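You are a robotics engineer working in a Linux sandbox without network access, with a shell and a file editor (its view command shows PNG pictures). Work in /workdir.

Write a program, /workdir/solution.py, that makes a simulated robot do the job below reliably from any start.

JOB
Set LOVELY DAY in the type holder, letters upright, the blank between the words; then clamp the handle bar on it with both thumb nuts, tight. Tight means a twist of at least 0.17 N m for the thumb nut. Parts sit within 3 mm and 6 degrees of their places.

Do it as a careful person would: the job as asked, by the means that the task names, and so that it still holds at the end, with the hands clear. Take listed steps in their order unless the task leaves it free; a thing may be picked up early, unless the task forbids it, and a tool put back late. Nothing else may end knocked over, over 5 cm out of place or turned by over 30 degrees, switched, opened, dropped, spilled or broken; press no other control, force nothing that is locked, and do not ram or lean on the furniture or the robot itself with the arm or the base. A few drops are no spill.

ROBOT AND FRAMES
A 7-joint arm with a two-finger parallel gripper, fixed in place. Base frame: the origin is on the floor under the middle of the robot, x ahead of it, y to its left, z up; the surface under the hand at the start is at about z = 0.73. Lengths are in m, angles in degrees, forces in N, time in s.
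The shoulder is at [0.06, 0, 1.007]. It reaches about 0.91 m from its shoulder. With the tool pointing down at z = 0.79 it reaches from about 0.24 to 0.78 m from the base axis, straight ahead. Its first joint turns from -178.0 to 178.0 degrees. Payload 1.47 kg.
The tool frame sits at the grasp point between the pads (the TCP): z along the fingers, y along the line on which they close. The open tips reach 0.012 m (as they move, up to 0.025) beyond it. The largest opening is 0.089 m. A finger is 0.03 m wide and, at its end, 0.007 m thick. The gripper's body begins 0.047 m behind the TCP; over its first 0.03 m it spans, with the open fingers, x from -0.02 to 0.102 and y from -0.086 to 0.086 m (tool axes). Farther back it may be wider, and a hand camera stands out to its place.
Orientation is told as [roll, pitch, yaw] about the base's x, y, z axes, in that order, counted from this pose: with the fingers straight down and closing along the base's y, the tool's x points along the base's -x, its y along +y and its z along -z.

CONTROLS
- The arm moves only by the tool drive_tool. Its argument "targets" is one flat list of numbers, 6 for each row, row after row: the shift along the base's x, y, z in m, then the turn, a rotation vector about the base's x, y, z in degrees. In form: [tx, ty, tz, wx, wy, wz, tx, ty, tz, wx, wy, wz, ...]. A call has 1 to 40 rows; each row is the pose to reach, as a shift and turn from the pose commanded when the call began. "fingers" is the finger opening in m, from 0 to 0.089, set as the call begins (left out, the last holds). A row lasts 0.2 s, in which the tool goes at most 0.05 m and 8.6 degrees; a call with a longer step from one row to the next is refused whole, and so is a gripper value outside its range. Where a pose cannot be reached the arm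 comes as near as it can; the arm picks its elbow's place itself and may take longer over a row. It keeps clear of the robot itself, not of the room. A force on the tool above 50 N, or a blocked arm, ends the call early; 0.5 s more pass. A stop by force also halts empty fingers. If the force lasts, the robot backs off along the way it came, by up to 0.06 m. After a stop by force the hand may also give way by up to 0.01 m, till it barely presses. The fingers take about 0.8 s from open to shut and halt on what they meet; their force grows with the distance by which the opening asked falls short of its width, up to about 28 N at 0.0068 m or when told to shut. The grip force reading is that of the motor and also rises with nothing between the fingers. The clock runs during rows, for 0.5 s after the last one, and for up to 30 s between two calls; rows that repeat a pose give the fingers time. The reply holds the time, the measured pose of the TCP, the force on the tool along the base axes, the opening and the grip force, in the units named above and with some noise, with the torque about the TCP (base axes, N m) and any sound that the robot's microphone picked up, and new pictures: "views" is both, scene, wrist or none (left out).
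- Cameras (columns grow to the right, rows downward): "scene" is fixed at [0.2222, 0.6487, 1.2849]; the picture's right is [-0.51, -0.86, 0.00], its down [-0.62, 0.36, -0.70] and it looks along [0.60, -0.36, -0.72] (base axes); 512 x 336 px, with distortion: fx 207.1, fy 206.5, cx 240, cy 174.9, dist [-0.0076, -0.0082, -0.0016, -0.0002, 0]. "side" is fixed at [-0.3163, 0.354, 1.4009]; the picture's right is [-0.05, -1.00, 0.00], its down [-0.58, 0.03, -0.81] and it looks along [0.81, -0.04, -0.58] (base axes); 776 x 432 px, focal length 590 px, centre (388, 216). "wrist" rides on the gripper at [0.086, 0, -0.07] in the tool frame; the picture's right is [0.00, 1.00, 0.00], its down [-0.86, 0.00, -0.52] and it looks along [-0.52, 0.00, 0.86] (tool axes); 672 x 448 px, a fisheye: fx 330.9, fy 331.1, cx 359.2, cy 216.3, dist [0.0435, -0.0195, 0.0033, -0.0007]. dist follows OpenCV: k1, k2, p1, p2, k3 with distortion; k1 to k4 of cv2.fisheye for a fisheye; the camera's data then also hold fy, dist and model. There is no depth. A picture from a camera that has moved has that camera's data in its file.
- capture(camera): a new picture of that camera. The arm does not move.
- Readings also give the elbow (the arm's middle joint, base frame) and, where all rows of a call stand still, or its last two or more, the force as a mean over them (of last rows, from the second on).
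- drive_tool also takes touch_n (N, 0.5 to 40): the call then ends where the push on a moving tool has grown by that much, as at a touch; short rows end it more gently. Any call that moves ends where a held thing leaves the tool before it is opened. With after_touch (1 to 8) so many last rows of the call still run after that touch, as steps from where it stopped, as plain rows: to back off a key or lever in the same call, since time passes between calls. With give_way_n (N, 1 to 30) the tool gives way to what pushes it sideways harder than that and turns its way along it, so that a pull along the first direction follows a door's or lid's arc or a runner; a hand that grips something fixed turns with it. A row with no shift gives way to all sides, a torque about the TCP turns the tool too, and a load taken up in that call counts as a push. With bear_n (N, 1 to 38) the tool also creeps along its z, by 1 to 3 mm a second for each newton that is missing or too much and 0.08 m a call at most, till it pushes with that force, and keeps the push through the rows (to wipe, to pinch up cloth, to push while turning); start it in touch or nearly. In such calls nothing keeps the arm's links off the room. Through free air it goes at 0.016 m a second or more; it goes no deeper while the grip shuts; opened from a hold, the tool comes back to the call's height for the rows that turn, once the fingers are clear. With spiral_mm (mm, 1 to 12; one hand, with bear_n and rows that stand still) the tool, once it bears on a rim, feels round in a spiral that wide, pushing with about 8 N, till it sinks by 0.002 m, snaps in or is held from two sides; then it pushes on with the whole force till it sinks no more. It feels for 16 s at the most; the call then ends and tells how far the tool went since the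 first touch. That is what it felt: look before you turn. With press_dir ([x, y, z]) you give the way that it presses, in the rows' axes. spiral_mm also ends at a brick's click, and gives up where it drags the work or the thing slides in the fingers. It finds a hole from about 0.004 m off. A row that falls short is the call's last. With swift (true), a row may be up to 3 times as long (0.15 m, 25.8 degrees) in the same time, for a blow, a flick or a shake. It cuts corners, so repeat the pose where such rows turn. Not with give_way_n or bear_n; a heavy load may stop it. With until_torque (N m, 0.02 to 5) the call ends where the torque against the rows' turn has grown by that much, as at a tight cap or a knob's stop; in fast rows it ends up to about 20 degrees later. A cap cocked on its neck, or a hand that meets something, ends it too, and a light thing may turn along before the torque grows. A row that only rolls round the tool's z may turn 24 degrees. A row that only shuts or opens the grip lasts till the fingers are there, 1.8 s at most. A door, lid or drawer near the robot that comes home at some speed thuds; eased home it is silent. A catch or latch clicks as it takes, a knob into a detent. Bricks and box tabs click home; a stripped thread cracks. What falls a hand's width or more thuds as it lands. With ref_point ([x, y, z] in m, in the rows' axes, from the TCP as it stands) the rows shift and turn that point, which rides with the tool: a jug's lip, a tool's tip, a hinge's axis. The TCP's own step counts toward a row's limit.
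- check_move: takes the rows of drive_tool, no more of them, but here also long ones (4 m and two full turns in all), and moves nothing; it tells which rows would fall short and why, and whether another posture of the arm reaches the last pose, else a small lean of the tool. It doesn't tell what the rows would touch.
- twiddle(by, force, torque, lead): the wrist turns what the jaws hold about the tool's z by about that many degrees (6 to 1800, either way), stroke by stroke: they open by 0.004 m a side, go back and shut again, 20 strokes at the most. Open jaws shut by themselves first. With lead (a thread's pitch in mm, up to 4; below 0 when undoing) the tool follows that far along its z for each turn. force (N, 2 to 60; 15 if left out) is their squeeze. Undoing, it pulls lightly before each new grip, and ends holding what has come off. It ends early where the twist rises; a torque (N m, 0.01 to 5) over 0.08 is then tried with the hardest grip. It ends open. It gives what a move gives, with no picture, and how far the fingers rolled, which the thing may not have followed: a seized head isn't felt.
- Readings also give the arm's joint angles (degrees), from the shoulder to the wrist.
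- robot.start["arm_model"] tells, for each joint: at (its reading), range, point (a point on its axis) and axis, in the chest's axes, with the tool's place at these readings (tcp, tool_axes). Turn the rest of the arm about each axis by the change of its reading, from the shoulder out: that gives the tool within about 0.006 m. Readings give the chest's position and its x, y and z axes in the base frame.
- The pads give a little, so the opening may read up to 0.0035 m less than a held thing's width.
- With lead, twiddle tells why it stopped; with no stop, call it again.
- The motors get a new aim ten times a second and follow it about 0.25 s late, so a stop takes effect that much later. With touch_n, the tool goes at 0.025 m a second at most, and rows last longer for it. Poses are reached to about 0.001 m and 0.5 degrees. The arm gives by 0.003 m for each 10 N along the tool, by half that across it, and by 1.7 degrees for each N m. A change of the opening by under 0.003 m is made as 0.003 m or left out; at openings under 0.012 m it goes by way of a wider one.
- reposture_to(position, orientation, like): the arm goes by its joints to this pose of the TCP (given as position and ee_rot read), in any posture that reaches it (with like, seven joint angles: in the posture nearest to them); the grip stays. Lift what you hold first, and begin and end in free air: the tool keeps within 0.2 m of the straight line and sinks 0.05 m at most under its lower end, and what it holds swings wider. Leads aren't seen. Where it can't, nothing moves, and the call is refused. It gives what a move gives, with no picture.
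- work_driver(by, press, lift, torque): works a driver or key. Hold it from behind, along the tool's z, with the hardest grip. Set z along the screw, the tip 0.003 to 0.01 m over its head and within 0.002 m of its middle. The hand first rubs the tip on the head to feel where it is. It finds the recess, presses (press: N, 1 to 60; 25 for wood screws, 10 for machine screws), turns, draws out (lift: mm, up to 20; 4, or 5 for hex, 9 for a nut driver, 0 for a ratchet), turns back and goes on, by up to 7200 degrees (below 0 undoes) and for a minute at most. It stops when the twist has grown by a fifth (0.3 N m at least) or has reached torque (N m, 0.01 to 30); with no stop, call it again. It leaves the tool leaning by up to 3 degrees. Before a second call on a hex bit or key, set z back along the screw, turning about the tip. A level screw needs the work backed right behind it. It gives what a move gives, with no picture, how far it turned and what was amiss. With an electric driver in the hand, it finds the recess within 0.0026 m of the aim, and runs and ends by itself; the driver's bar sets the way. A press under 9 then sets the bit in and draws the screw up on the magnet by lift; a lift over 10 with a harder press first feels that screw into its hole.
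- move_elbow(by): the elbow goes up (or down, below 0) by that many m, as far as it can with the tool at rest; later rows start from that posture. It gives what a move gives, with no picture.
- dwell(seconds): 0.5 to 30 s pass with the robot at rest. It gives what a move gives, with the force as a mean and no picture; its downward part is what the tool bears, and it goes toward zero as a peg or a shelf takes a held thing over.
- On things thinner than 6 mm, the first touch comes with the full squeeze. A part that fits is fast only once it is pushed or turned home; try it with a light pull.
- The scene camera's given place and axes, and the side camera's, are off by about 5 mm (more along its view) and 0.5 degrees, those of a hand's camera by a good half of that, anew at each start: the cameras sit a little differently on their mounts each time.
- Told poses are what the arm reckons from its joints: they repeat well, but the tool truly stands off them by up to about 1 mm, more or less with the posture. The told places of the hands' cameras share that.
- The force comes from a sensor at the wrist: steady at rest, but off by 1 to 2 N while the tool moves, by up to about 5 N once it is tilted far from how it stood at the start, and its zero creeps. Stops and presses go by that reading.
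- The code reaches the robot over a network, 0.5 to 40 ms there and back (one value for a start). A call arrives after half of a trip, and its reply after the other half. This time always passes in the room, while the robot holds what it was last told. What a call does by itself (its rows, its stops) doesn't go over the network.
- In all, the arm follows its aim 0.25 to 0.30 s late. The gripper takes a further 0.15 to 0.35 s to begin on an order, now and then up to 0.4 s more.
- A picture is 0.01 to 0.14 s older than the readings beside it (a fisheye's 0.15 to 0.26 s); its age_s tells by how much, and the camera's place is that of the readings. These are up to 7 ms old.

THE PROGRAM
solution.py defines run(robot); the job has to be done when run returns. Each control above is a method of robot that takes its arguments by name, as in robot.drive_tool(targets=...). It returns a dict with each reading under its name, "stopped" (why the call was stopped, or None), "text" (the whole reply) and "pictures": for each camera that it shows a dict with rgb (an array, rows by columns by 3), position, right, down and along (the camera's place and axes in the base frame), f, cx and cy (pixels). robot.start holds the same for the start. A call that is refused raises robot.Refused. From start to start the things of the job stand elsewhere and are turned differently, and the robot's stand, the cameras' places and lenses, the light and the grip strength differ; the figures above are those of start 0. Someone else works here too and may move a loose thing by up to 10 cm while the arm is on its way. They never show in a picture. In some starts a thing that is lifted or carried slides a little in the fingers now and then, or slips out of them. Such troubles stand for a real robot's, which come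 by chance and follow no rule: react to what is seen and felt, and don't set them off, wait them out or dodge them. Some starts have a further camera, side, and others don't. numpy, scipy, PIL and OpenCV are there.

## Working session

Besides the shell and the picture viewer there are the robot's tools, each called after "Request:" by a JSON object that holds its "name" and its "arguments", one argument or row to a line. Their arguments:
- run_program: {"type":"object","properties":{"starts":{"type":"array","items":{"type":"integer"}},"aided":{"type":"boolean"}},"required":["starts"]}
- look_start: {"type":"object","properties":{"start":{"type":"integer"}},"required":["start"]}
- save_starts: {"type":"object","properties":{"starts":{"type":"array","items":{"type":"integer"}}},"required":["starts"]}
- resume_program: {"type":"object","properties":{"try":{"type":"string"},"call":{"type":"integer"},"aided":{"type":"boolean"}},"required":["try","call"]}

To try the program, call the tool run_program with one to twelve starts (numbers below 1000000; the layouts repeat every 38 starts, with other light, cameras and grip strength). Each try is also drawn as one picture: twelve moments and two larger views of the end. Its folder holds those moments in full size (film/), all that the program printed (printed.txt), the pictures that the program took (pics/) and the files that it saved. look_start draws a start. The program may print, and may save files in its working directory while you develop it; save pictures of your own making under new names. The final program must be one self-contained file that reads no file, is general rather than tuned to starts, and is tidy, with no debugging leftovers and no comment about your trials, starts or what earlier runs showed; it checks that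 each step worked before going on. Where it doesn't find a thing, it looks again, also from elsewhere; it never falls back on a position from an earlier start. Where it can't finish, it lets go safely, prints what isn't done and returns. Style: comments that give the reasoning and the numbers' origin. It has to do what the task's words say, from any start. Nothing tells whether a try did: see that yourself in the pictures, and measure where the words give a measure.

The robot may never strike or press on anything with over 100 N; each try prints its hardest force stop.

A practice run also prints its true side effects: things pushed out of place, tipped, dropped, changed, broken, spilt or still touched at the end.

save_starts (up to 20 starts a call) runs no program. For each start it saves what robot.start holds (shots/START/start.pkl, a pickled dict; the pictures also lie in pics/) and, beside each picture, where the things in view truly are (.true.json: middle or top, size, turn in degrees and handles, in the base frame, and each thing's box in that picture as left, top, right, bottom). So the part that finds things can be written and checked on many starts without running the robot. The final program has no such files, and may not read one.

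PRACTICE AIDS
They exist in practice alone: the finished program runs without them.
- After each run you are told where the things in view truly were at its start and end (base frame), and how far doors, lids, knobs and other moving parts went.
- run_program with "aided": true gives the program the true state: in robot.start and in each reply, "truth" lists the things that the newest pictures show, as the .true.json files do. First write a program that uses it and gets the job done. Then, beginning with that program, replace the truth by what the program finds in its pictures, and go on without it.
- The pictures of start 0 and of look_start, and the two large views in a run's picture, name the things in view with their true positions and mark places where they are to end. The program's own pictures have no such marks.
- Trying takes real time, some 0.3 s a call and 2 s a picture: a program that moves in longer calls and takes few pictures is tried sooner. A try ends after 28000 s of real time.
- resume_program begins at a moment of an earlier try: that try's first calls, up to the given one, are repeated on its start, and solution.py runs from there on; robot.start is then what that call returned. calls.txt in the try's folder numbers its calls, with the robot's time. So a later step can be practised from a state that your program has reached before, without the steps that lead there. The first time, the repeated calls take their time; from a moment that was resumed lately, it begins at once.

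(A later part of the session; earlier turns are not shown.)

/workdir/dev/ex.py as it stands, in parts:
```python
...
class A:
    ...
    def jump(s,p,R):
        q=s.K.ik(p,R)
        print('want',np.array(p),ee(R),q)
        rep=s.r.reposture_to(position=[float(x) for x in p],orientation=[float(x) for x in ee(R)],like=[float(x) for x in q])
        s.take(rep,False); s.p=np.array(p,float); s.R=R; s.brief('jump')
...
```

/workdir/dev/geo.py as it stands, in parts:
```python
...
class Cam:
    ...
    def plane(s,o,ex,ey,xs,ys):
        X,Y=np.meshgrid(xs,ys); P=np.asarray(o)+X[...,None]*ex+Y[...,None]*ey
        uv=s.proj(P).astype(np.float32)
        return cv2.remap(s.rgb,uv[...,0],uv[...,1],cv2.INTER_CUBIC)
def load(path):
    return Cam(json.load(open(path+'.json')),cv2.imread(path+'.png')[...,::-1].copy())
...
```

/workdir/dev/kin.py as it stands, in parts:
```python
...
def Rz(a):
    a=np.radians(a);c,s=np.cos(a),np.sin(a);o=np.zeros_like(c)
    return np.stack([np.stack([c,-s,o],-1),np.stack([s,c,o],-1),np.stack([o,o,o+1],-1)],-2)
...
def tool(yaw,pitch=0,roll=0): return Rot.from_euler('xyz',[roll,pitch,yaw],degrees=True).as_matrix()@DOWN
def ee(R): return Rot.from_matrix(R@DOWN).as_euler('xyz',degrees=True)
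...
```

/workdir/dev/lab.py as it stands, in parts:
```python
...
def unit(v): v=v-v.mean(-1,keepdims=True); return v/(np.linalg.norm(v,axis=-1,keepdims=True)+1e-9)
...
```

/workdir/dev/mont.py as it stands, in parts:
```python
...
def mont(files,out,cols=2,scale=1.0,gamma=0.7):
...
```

View /workdir/pics/a.png

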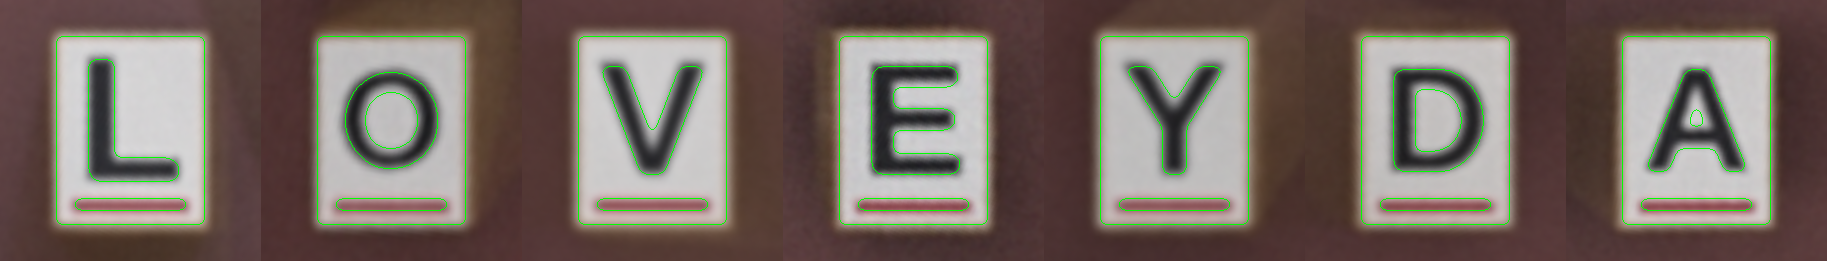

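```bash
cd /workdir; cat > dev/t10.py <<'E'
import sys,itertools,copy; sys.path.insert(0,'/workdir/dev')
from lab import *; from mont import mont
C=pickle.load(open('dev/c20.pkl','rb'))
R=Rz(-97.); o=np.array([.439,-.14,0])
# height of the holder top by cross-view agreement
xs=np.arange(-.14,.14,.0004); ys=np.arange(-.032,.032,.0004)
for z in np.arange(.750,.762,.001):
    ims=[C[i].plane(o+[0,0,z],R[:,0],R[:,1],xs,ys).astype(float) for i in(10,11,12,13)]
    f=[unit(cv2.Laplacian(cv2.GaussianBlur(im[...,2]-.6*im[...,0],(0,0),1.5),-1)[:,200:500].ravel()) for im in ims]
    print('%.3f'%z,'%.3f %.3f'%(f[0]@f[2],f[1]@f[3]))
E
python3 dev/t10.py
```

```text
0.750 0.710 0.742
0.751 0.637 0.751
0.752 0.387 0.564
0.753 0.120 0.295
0.754 -0.042 0.116
0.755 -0.078 0.133
0.756 -0.058 0.279
0.757 -0.049 0.397
0.758 -0.066 0.412
0.759 -0.096 0.367
0.760 -0.116 0.324
0.761 -0.123 0.290
0.762 -0.119 0.264
```

```bash
cd /workdir; cat > dev/t10.py <<'E'
import sys,itertools,copy; sys.path.insert(0,'/workdir/dev')
from lab import *; from mont import mont
C=pickle.load(open('dev/c20.pkl','rb'))
R=Rz(-97.); o=np.array([.439,-.14,0])
xs=np.arange(-.14,.14,.0004); ys=np.arange(-.032,.032,.0004)
for z in np.arange(.748,.752,.0005):
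    ims=[C[i].plane(o+[0,0,z],R[:,0],R[:,1],xs,ys).astype(float) for i in(10,11,12,13)]
    f=[unit(cv2.Laplacian(cv2.GaussianBlur(im[...,2]-.6*im[...,0],(0,0),1.5),-1)[:,200:500].ravel()) for im in ims]
    print('%.4f'%z,'%.3f %.3f'%(f[0]@f[2],f[1]@f[3]))
xs=np.arange(-.15,.15,.0001667); ys=np.arange(-.032,.032,.0001667)
ims=[]
for i in (10,11,13,16):
    im=C[i].plane(o+[0,0,.7503],R[:,0],R[:,1],xs,ys)[...,::-1].copy()
    im=np.clip(im*1.6,0,255).astype(np.uint8)
    for x in range(-140,141,10): cv2.line(im,((x+150)*6,0),((x+150)*6,12+12*(x%50==0)),(0,255,255))
    for y in range(-30,31,10): cv2.line(im,(0,(y+32)*6),(15,(y+32)*6),(0,255,255))
    ims.append(im)
mont(ims,'pics/a.png',1,1,1)
E
python3 dev/t10.py
```

```text
0.7480 0.266 0.389
0.7485 0.414 0.477
0.7490 0.553 0.577
0.7495 0.657 0.671
0.7500 0.710 0.742
0.7505 0.704 0.772
0.7510 0.637 0.751
0.7515 0.524 0.678
0.7520 0.387 0.564
```

View /workdir/pics/a.png

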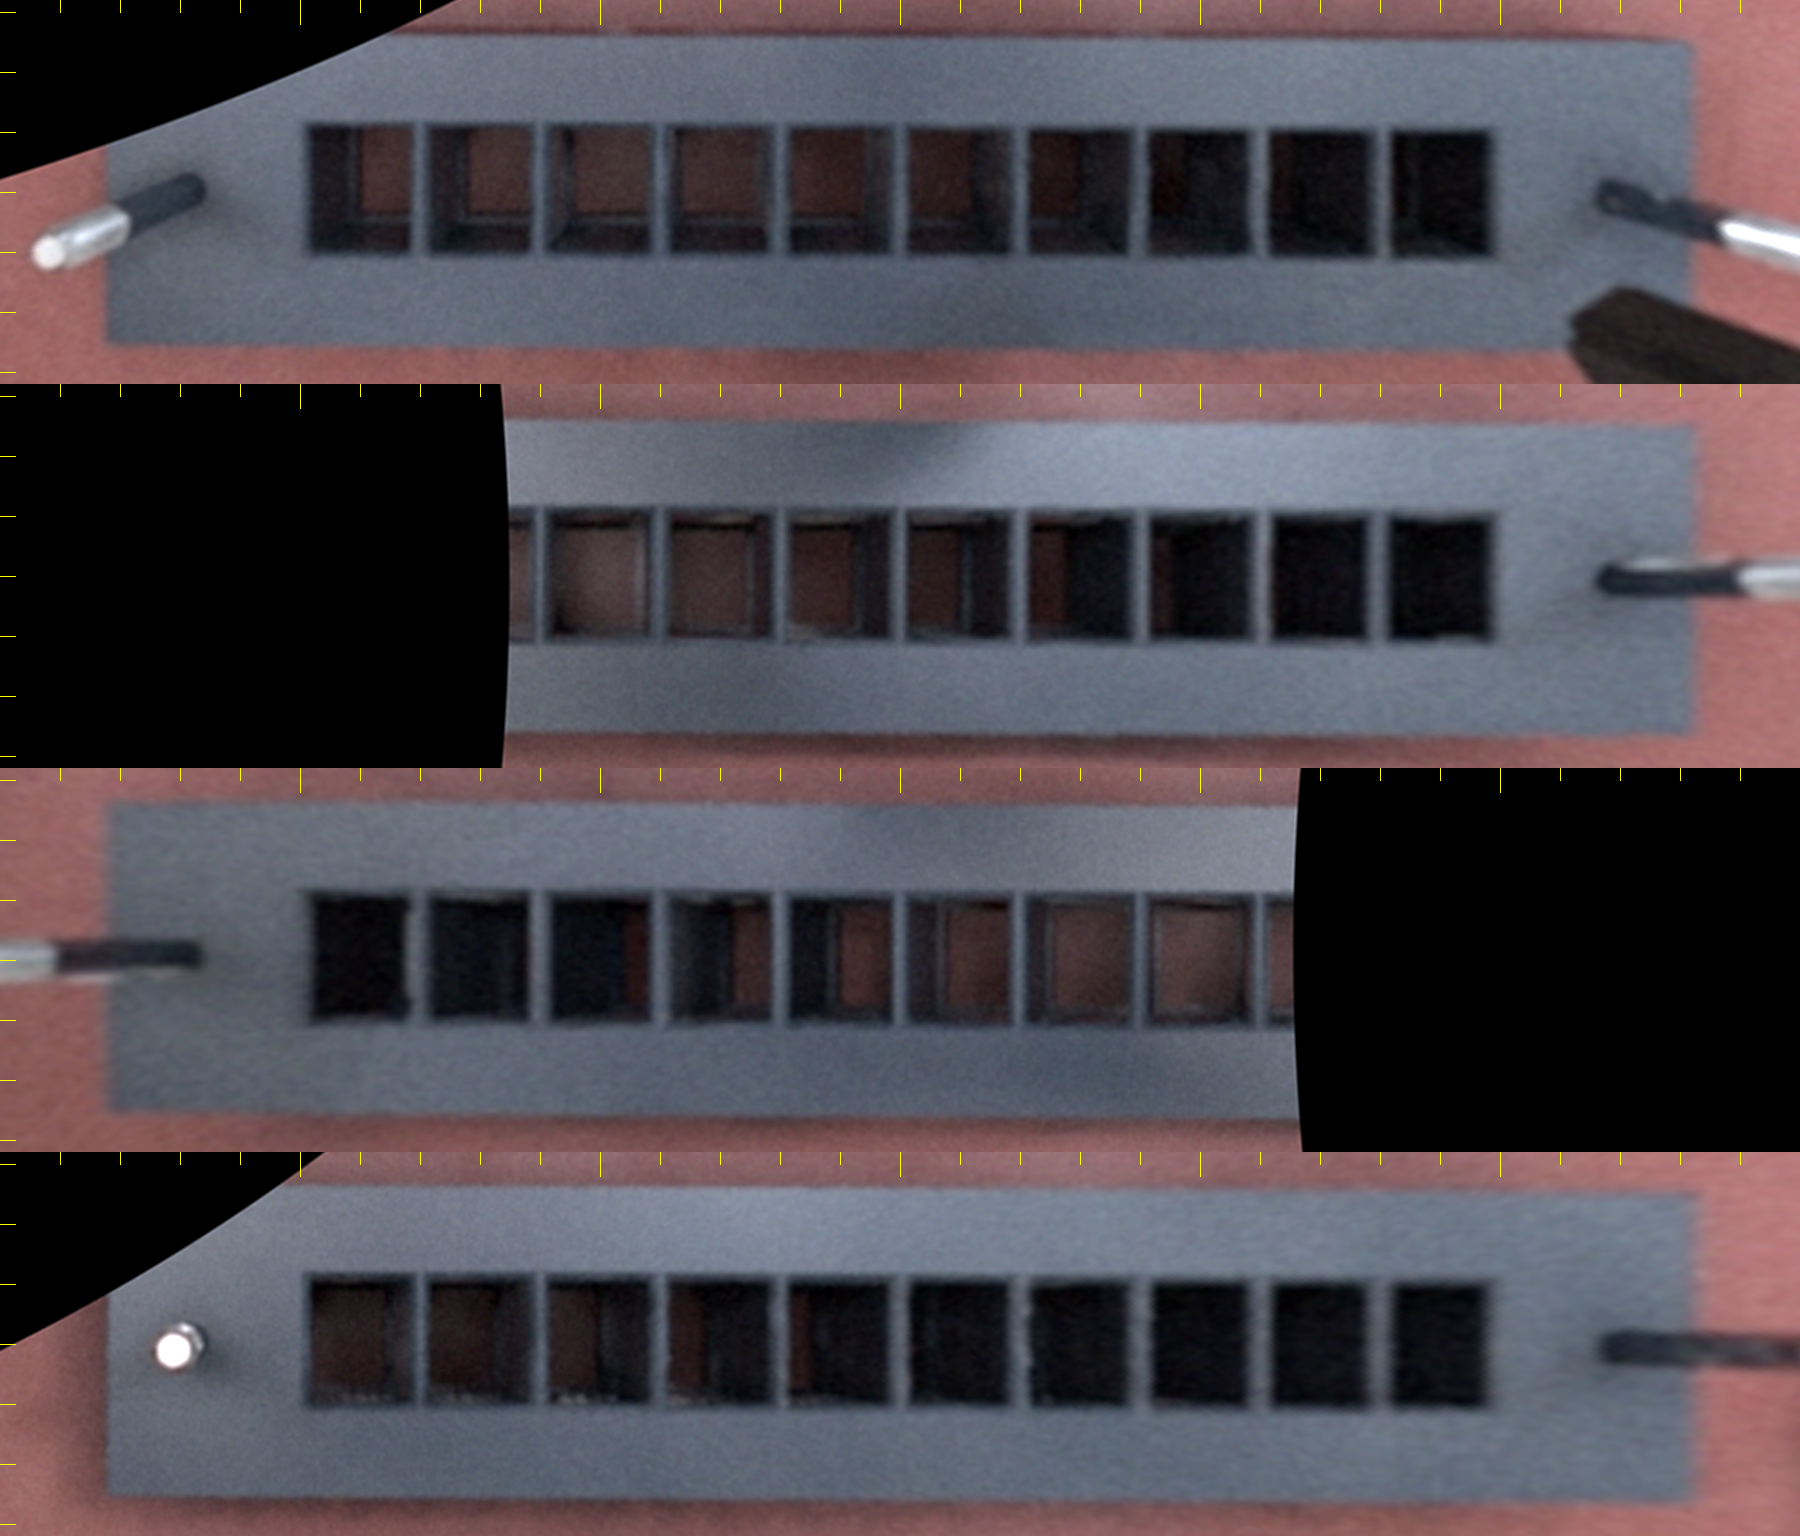

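```bash
cd /workdir; cat > dev/t10.py <<'E'
import sys,itertools,copy; sys.path.insert(0,'/workdir/dev')
from lab import *; from mont import mont
C=pickle.load(open('dev/c20.pkl','rb'))
R=Rz(-89.); o=np.array([.548,-.104,0])
def ticks(im):
    im=np.clip(im*1.4,0,255).astype(np.uint8)
    for x in range(-140,141,10): cv2.line(im,((x+150)*6,0),((x+150)*6,12+12*(x%50==0)),(0,255,255))
    for y in range(0,70,10): cv2.line(im,(0,y*6),(15,y*6),(0,255,255))
    return im
xs=np.arange(-.15,.15,1/6000); ys=np.arange(-.02,.02,1/6000)
ims=[]
for i in (16,19,21,23):
    ims.append(ticks(C[i].plane(o+[0,0,.734],R[:,0],R[:,1],xs,ys)[...,::-1].copy()))
for i in (10,16):
    ims.append(ticks(C[i].plane(o+[0,0,.79],R[:,0],np.array([0,0,-1.]),xs,np.arange(0,.062,1/6000))[...,::-1].copy()))
cv2.imwrite('pics/a.png',np.vstack([i[:,:1800] for i in ims]))
E
python3 dev/t10.py
```

```text
(no output)
```

View /workdir/pics/a.png

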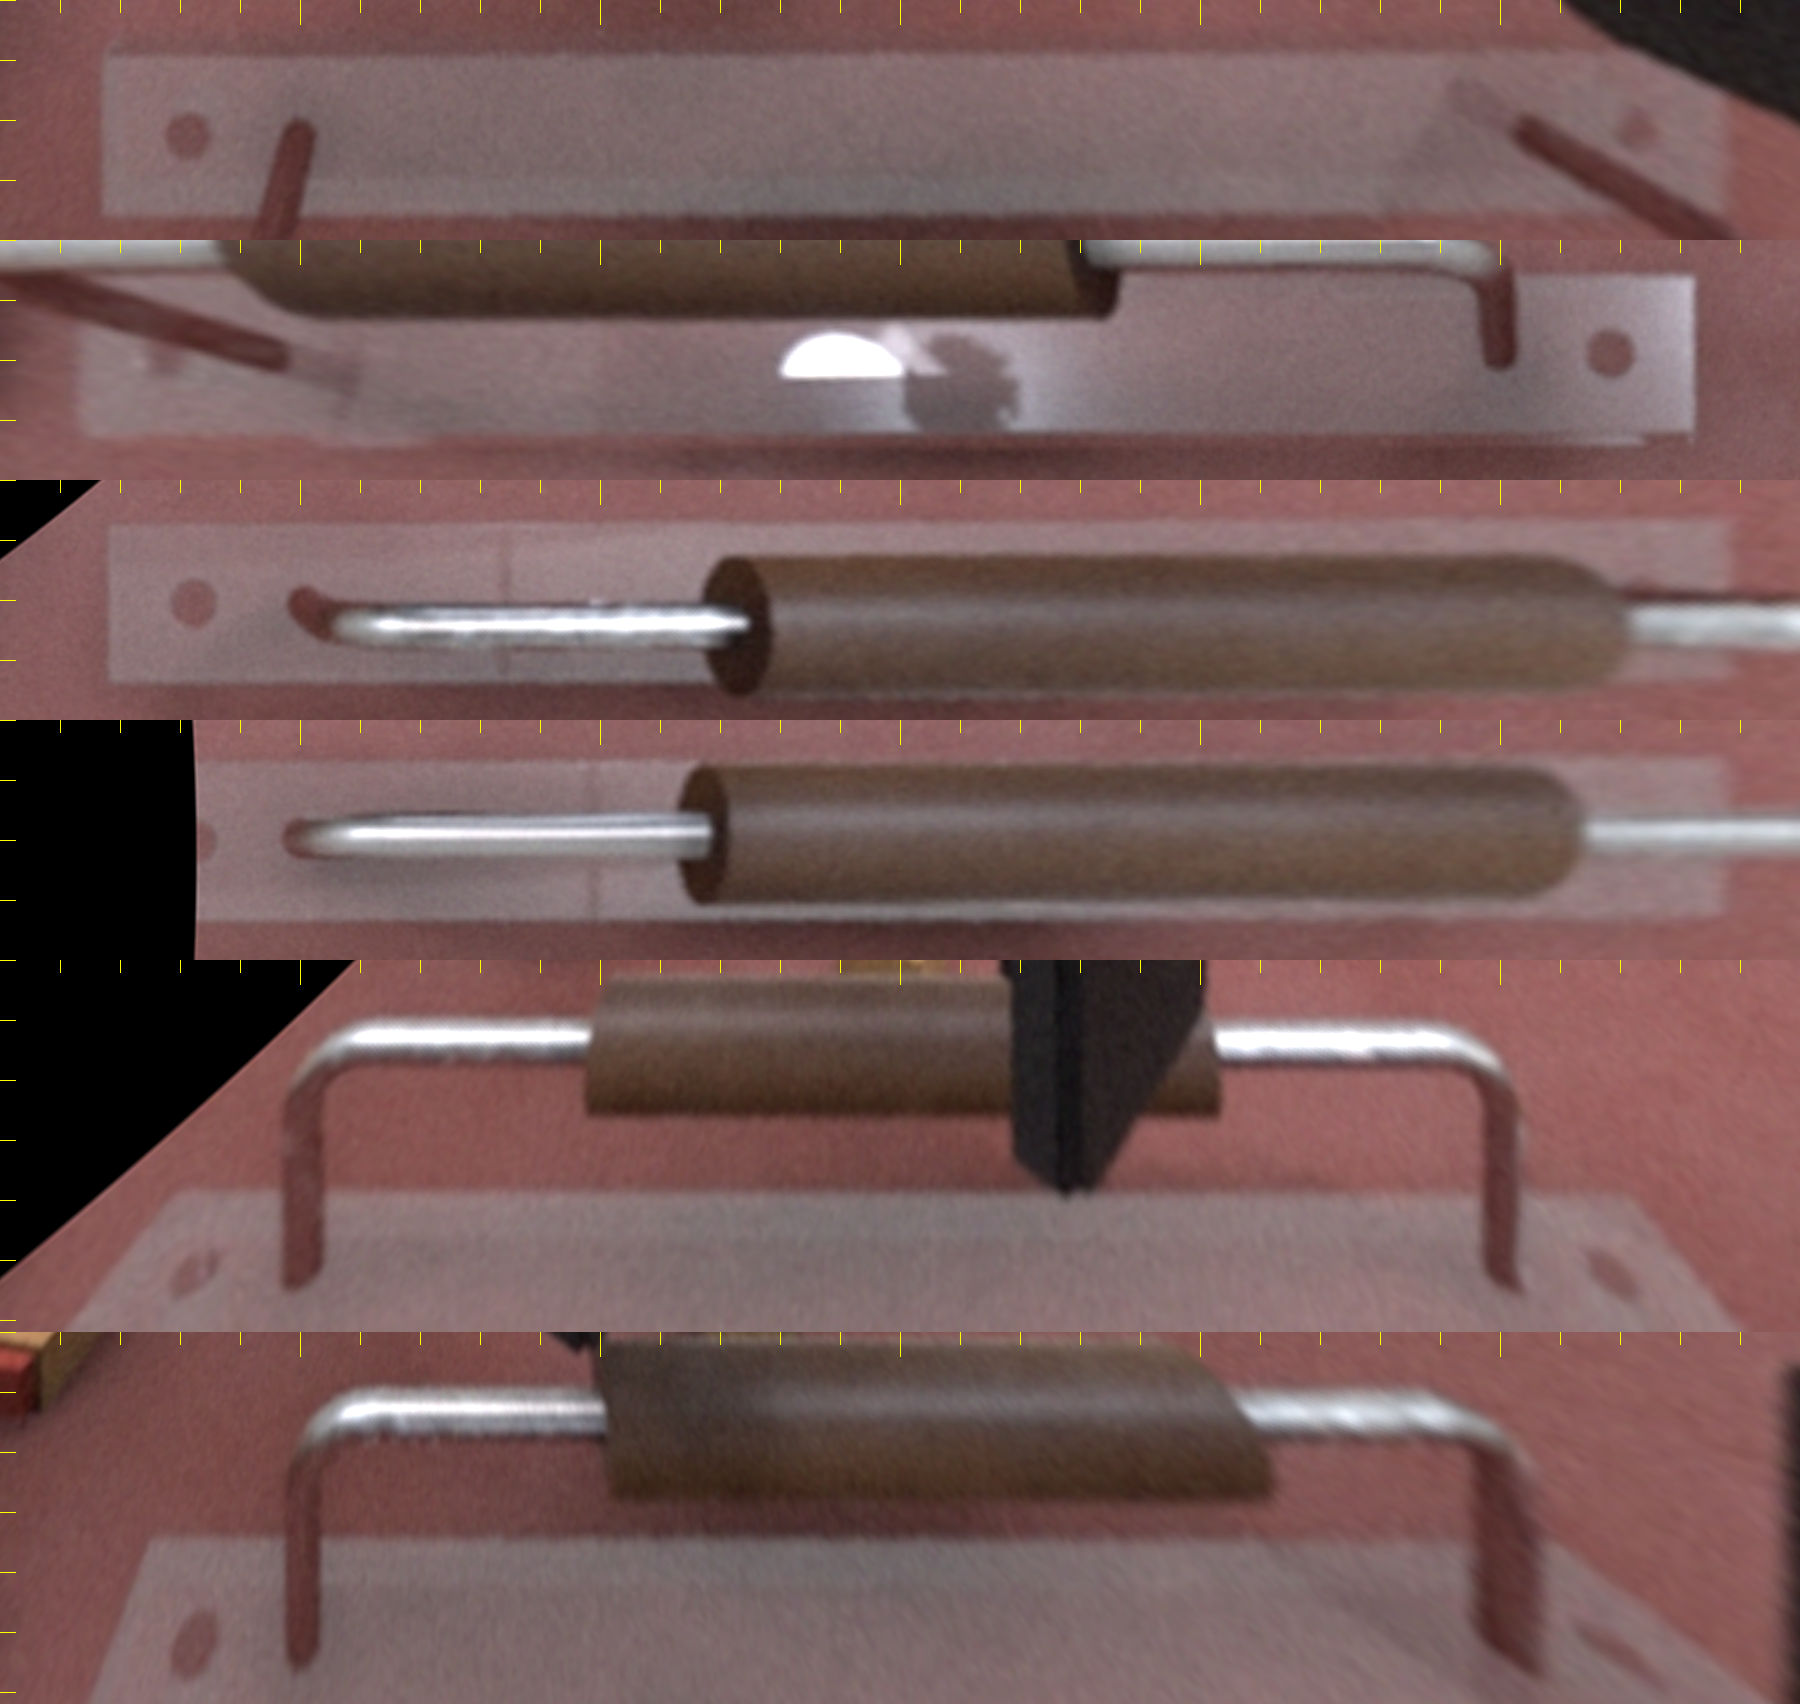

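```bash
cd /workdir
cat > solution.py <<'E'
import sys; sys.path.insert(0,'/workdir/dev')
from ex import *
def run(robot):
    a=A(robot)
    def show(r,tag):
        w=r['pictures']['wrist']; R=np.array([w['right'],w['down'],w['along']]).T
        Rn=np.array([[0,1,0],[-.8559,0,-.5172],[-.5172,0,.8559]]).T; Rt=R@Rn.T
        print(tag,r.get('position'),r.get('ee_rot'),np.array(w['position'])-Rt@[.0863,0,-.0699],ee(Rt).round(2),w['age_s'],r.get('mean force'),r.get('moment'))
    a.jump([.45,.1,.9],tool(-90))
    for i in range(4): show(robot.drive_tool(targets=[0]*12,views='wrist'),'still')
    r=robot.capture(camera='wrist'); print(r.keys(),r['text']); show(r,'cap')
    for d in (.0003,.0003,.0003,-.0003,-.0003,-.0003): show(robot.drive_tool(targets=[d,d,d,0,0,d*500]*3,views='wrist'),'step')
    for d in (.03,-.03,.03,-.03): show(robot.drive_tool(targets=[0,0,d,0,0,0]*3,views='wrist'),'z')
    for d in (.03,-.03): show(robot.drive_tool(targets=[d,0,0,0,0,0]*3,views='wrist'),'x')
    show(robot.drive_tool(targets=[0]*12,views='wrist'),'still')
    for d in (1,-1): show(robot.drive_tool(targets=sum([[0,0,0,0,0,d*k*20] for k in(1,2,3,3,3)],[]),views='wrist'),'turn')
    for w in (.03,.026,.02,.0,.03):
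        r=robot.drive_tool(targets=[0]*6,fingers=w); print(w,r['clock'],r['width'],r['grip_force'])
    r=robot.check_move(targets=[.5,0,0,0,0,0]); print(r)
E
```

```text
(no output)
```

Request:
{"name": "run_program", "arguments": {
  "starts": [3],
  "aided": true
}}

```text
start 3: the program ran to its end; ended at 34 s after 27 calls; force stops 0; side effects: none; picture: runs/008_start3/film.png
truly, at the start (base frame, m): type holder middle [0.418, -0.138, 0.756], turned 129.0 degrees; letter block middle [0.298, 0.15, 0.747], turned 90.0 degrees; letter block middle [0.537, 0.019, 0.747], turned 3.0 degrees; letter block middle [0.347, 0.104, 0.747], turned -103.0 degrees; blank block middle [0.605, 0.212, 0.745], turned -35.0 degrees; letter block middle [0.569, -0.018, 0.747], turned -103.0 degrees; letter block middle [0.612, 0.009, 0.747], turned -15.0 degrees; letter block middle [0.359, 0.054, 0.747], turned 116.0 degrees; letter block middle [0.402, 0.027, 0.747], turned -65.0 degrees; letter block middle [0.633, 0.289, 0.747], turned -16.0 degrees; letter block middle [0.534, 0.311, 0.747], turned -172.0 degrees; handle bar middle [0.624, -0.194, 0.757], turned -94.0 degrees; thumb nut middle [0.54, -0.29, 0.738], turned -38.0 degrees; thumb nut middle [0.456, -0.43, 0.738], turned 159.0 degrees; nut block middle [0.465, -0.337, 0.741], turned -90.0 degrees; light switch rocker middle [0.686, -0.55, 1.143], turned to 7.0 degrees (shut -7.0, open 7.0)
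truly, at the end (base frame, m): type holder middle [0.418, -0.138, 0.756], turned 129.0 degrees; letter block middle [0.298, 0.15, 0.747], turned 90.0 degrees; letter block middle [0.537, 0.019, 0.747], turned 3.0 degrees; letter block middle [0.347, 0.104, 0.747], turned -103.0 degrees; blank block middle [0.605, 0.212, 0.745], turned -35.0 degrees; letter block middle [0.569, -0.018, 0.747], turned -103.0 degrees; letter block middle [0.612, 0.009, 0.747], turned -15.0 degrees; letter block middle [0.359, 0.054, 0.747], turned 116.0 degrees; letter block middle [0.402, 0.027, 0.747], turned -65.0 degrees; letter block middle [0.633, 0.289, 0.747], turned -16.0 degrees; letter block middle [0.534, 0.311, 0.747], turned -172.0 degrees; handle bar middle [0.624, -0.194, 0.757], turned -94.0 degrees; thumb nut middle [0.54, -0.29, 0.738], turned -38.0 degrees; thumb nut middle [0.456, -0.43, 0.738], turned 159.0 degrees; type rest middle [0.465, 0.138, 0.739], turned -90.0 degrees
truly, parts that move: light switch rocker turns from -7 (shut) to 7 (open) degrees: 7 at the start, 7 to 7 on the way, 7 at the end
.0 20.4
0.03 34.3 0.0301 0.1
{'stopped': None, 'text': 'would fall short: row 1 (row 1: the arm is stretched; short by 0.188 m and 0.0 degrees; no clear posture reaches the last pose from here)', 'would fall short': 'row 1 (row 1: the arm is stretched; short by 0.188 m and 0.0 degrees; no clear posture reaches the last pose from here)', 'truth': [{'name': 'type holder', 'centre': [0.418, -0.138, 0.756], 'size': [0.264, 0.052, 0.052], 'yaw': 129.0, 'tilt': 0, 'foot_top_z': [0.73, 0.782]}, {'name': 'letter block', 'centre': [0.298, 0.15, 0.747], 'size': [0.016, 0.02, 0.034], 'yaw': 90.0, 'tilt': 0, 'foot_top_z': [0.73, 0.763]}, {'name': 'letter block', 'centre': [0.537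, 0.019, 0.747], 'size': [0.016, 0.02, 0.034], 'yaw': 3.0, 'tilt': 0, 'foot_top_z': [0.73, 0.763]}, {'name': 'letter block', 'centre': [0.347, 0.104, 0.747], 'size': [0.016, 0.02, 0.034], 'yaw': -103.0, 'tilt': 0, 'foot_top_z': [0.73, 0.763]}, {'name': 'blank block', 'centre': [0.605, 0.212, 0.745], 'size': [0.016, 0.02, 0.03], 'yaw': -35.0, 'tilt': 0, 'foot_top_z': [0.73, 0.76]}, {'name': 'letter block', 'centre': [0.569, -0.018, 0.747], 'size': [0.016, 0.02, 0.034], 'yaw': -103.0, 'tilt': 0, 'foot_top_z': [0.73, 0.763]}, {'name': 'letter block', 'centre': [0.612, 0.009, 0.747], 'size': [0.016, 0.02, 0.034], 'yaw': -15.0, 'tilt': 0, 'foot_top_z': [0.73, 0.763]}, {'name': 'letter block', 'centre': [0.359, 0.054, 0.747], 'size': [0.016, 0.02, 0.034], 'yaw': 116.0, 'tilt': 0, 'foot_top_z': [0.73, 0.763]}, {'name': 'letter block', 'centre': [0.402, 0.027, 0.747], 'size': [0.016, 0.02, 0.034], 'yaw': -65.0, 'tilt': 0, 'foot_top_z': [0.73, 0.763]}, {'name': 'letter block', 'centre': [0.633, 0.289, 0.747], 'size': [0.016, 0.02, 0.034], 'yaw': -16.0, 'tilt': 0, 'foot_top_z': [0.73, 0.763]}, {'name': 'letter block', 'centre': [0.534, 0.311, 0.747], 'size': [0.016, 0.02, 0.034], 'yaw': -172.0, 'tilt': 0, 'foot_top_z': [0.73, 0.763]}, {'name': 'handle bar', 'centre': [0.624, -0.194, 0.757], 'size': [0.264, 0.026, 0.055], 'yaw': -94.0, 'tilt': 0, 'foot_top_z': [0.73, 0.785]}, {'name': 'thumb nut', 'centre': [0.54, -0.29, 0.738], 'size': [0.025, 0.025, 0.017], 'yaw': -38.0, 'tilt': 0, 'foot_top_z': [0.73, 0.747]}, {'name': 'thumb nut', 'centre': [0.456, -0.43, 0.738], 'size': [0.025, 0.025, 0.017], 'yaw': 159.0, 'tilt': 0, 'foot_top_z': [0.73, 0.747]}, {'name': 'type rest', 'centre': [0.465, 0.138, 0.739], 'size': [0.16, 0.17, 0.018], 'yaw': -90.0, 'tilt': 0, 'foot_top_z': [0.73, 0.748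]}], 'pictures': {}}
```

```bash
cd /workdir; cut -c1-300 runs/008_start3/printed.txt | head -60; ls; ls dev
```

```text
want [0.45 0.1  0.9 ] [  0.   0. -90.] [ 15.3605  -7.6838  -0.9766 137.0963  -0.169   50.5866 -75.5   ]
jump 5.2 [0.4503, 0.1003, 0.8997] [0.0, 0.0, -90.0] F [0.3, 0.2, 0.0] M [-0.02, 0.04, 0.0] w 0.0889 0.1 q [10.2, -7.6, 4.2, 137.0, 0.7, 50.6, -76.1]  []
still [0.4504, 0.1001, 0.8997] [0.0, 0.0, -90.1] [0.4506 0.1001 0.9001] [ -0.07  -0.   -90.16] 0.183 [0.29, 0.11, -0.09] [0.0, 0.02, 0.0]
still [0.4504, 0.1001, 0.8997] [0.0, 0.0, -90.1] [0.4506 0.1001 0.9001] [ -0.07  -0.   -90.16] 0.182 [0.26, 0.07, -0.12] [0.0, 0.04, 0.0]
still [0.4504, 0.1001, 0.8997] [0.0, 0.0, -90.1] [0.4506 0.1001 0.9001] [ -0.07  -0.   -90.16] 0.214 [0.24, 0.08, -0.12] [-0.04, -0.01, 0.0]
still [0.4504, 0.1001, 0.8997] [0.0, 0.0, -90.1] [0.4506 0.1001 0.9001] [ -0.07  -0.   -90.15] 0.202 [0.22, 0.04, -0.12] [-0.01, 0.05, 0.0]
dict_keys(['stopped', 'text', 'taken', 'truth', 'pictures']) taken
cap None None [0.4506 0.1001 0.9001] [ -0.07  -0.   -90.15] 0.186 None None
step [0.4504, 0.1001, 0.8997] [0.0, 0.0, -90.1] [0.4506 0.1001 0.9001] [ -0.07  -0.   -90.16] 0.207 [0.23, 0.06, -0.13] [-0.04, 0.06, 0.0]
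step [0.4504, 0.1, 0.9011] [0.0, 0.0, -89.6] [0.4506 0.1001 0.9009] [ -0.06  -0.02 -89.68] 0.206 [0.13, -0.05, -0.06] [-0.02, 0.04, 0.0]
step [0.4508, 0.1013, 0.901] [-0.1, 0.0, -89.6] [0.4511 0.1013 0.9008] [ -0.07   0.   -89.66] 0.194 [0.13, 0.06, -0.08] [0.01, -0.01, 0.0]
step [0.4508, 0.1013, 0.901] [0.0, 0.0, -89.6] [0.4511 0.1013 0.9008] [ -0.07   0.   -89.66] 0.192 [0.12, 0.02, -0.07] [-0.02, 0.03, 0.0]
step [0.4502, 0.0999, 0.8998] [-0.1, 0.0, -89.6] [0.4506 0.1    0.8997] [ -0.07  -0.01 -89.66] 0.204 [0.27, 0.04, 0.05] [-0.02, 0.01, 0.0]
step [0.4502, 0.0999, 0.8999] [-0.1, 0.0, -90.1] [0.4504 0.0999 0.8999] [ -0.07  -0.   -90.17] 0.202 [0.22, 0.16, 0.18] [0.0, 0.02, 0.0]
z [0.4501, 0.0998, 0.9302] [0.0, 0.0, -90.1] [0.4501 0.0998 0.9307] [ -0.05  -0.02 -90.18] 0.191 [-0.25, 0.02, 0.47] [-0.02, 0.01, 0.0]
z [0.45, 0.0997, 0.9003] [-0.1, 0.0, -90.1] [0.4503 0.0996 0.8999] [ -0.08  -0.01 -90.17] 0.189 [0.39, 0.01, 0.08] [0.02, 0.01, 0.0]
z [0.4502, 0.0997, 0.9307] [0.0, 0.0, -90.1] [0.4504 0.0999 0.9306] [ -0.05  -0.03 -90.16] 0.187 [-0.16, 0.03, 0.54] [-0.04, 0.03, 0.0]
z [0.4499, 0.0995, 0.9001] [-0.1, 0.0, -90.1] [0.45   0.0997 0.9003] [ -0.08  -0.02 -90.17] 0.199 [0.36, 0.19, -0.21] [0.0, 0.01, 0.0]
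x [0.4803, 0.0998, 0.9] [-0.1, 0.0, -90.1] [0.4803 0.0997 0.9   ] [ -0.1   -0.02 -90.17] 0.197 [0.34, 0.11, -0.05] [-0.02, -0.01, 0.0]
x [0.4503, 0.1004, 0.9001] [0.0, 0.0, -90.1] [0.4505 0.1003 0.8999] [ -0.05  -0.03 -90.16] 0.186 [-0.39, 0.13, 0.07] [0.0, 0.0, 0.0]
still [0.4504, 0.1003, 0.9001] [-0.1, 0.0, -90.1] [0.4506 0.1002 0.8999] [ -0.06  -0.03 -90.16] 0.184 [0.09, 0.04, -0.02] [-0.02, 0.0, 0.0]
turn [0.4502, 0.1, 0.9002] [0.0, 0.0, -30.1] [0.4506 0.0997 0.9003] [ -0.02   0.06 -30.14] 0.182 [0.36, 0.09, 0.03] [-0.04, 0.05, 0.0]
turn [0.4502, 0.1003, 0.9002] [0.0, -0.1, -90.0] [0.4504 0.1    0.9002] [ -0.05  -0.05 -90.03] 0.193 [-0.18, 0.0, 0.19] [-0.04, -0.02, 0.0]
0.03 29.3 0.0301 0.1
0.026 30.6 0.0259 0.1
0.02 31.8 0.0199 0.1
0.0 32.9 0.0 20.4
0.03 34.3 0.0301 0.1
{'stopped': None, 'text': 'would fall short: row 1 (row 1: the arm is stretched; short by 0.188 m and 0.0 degrees; no clear posture reaches the last pose from here)', 'would fall short': 'row 1 (row 1: the arm is stretched; short by 0.188 m and 0.0 degrees; no clear posture reaches the last pose fro
dev
lay.py
pics
runs
shots
solution.py
start0
__pycache__
c20.pkl
ex.py
geo.py
kin.py
lab.py
mont.py
t1.py
t10.py
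t2.py
t3.py
t4.py
t5.py
t6.py
t7.py
t8.py
t9.py
walls.json
```

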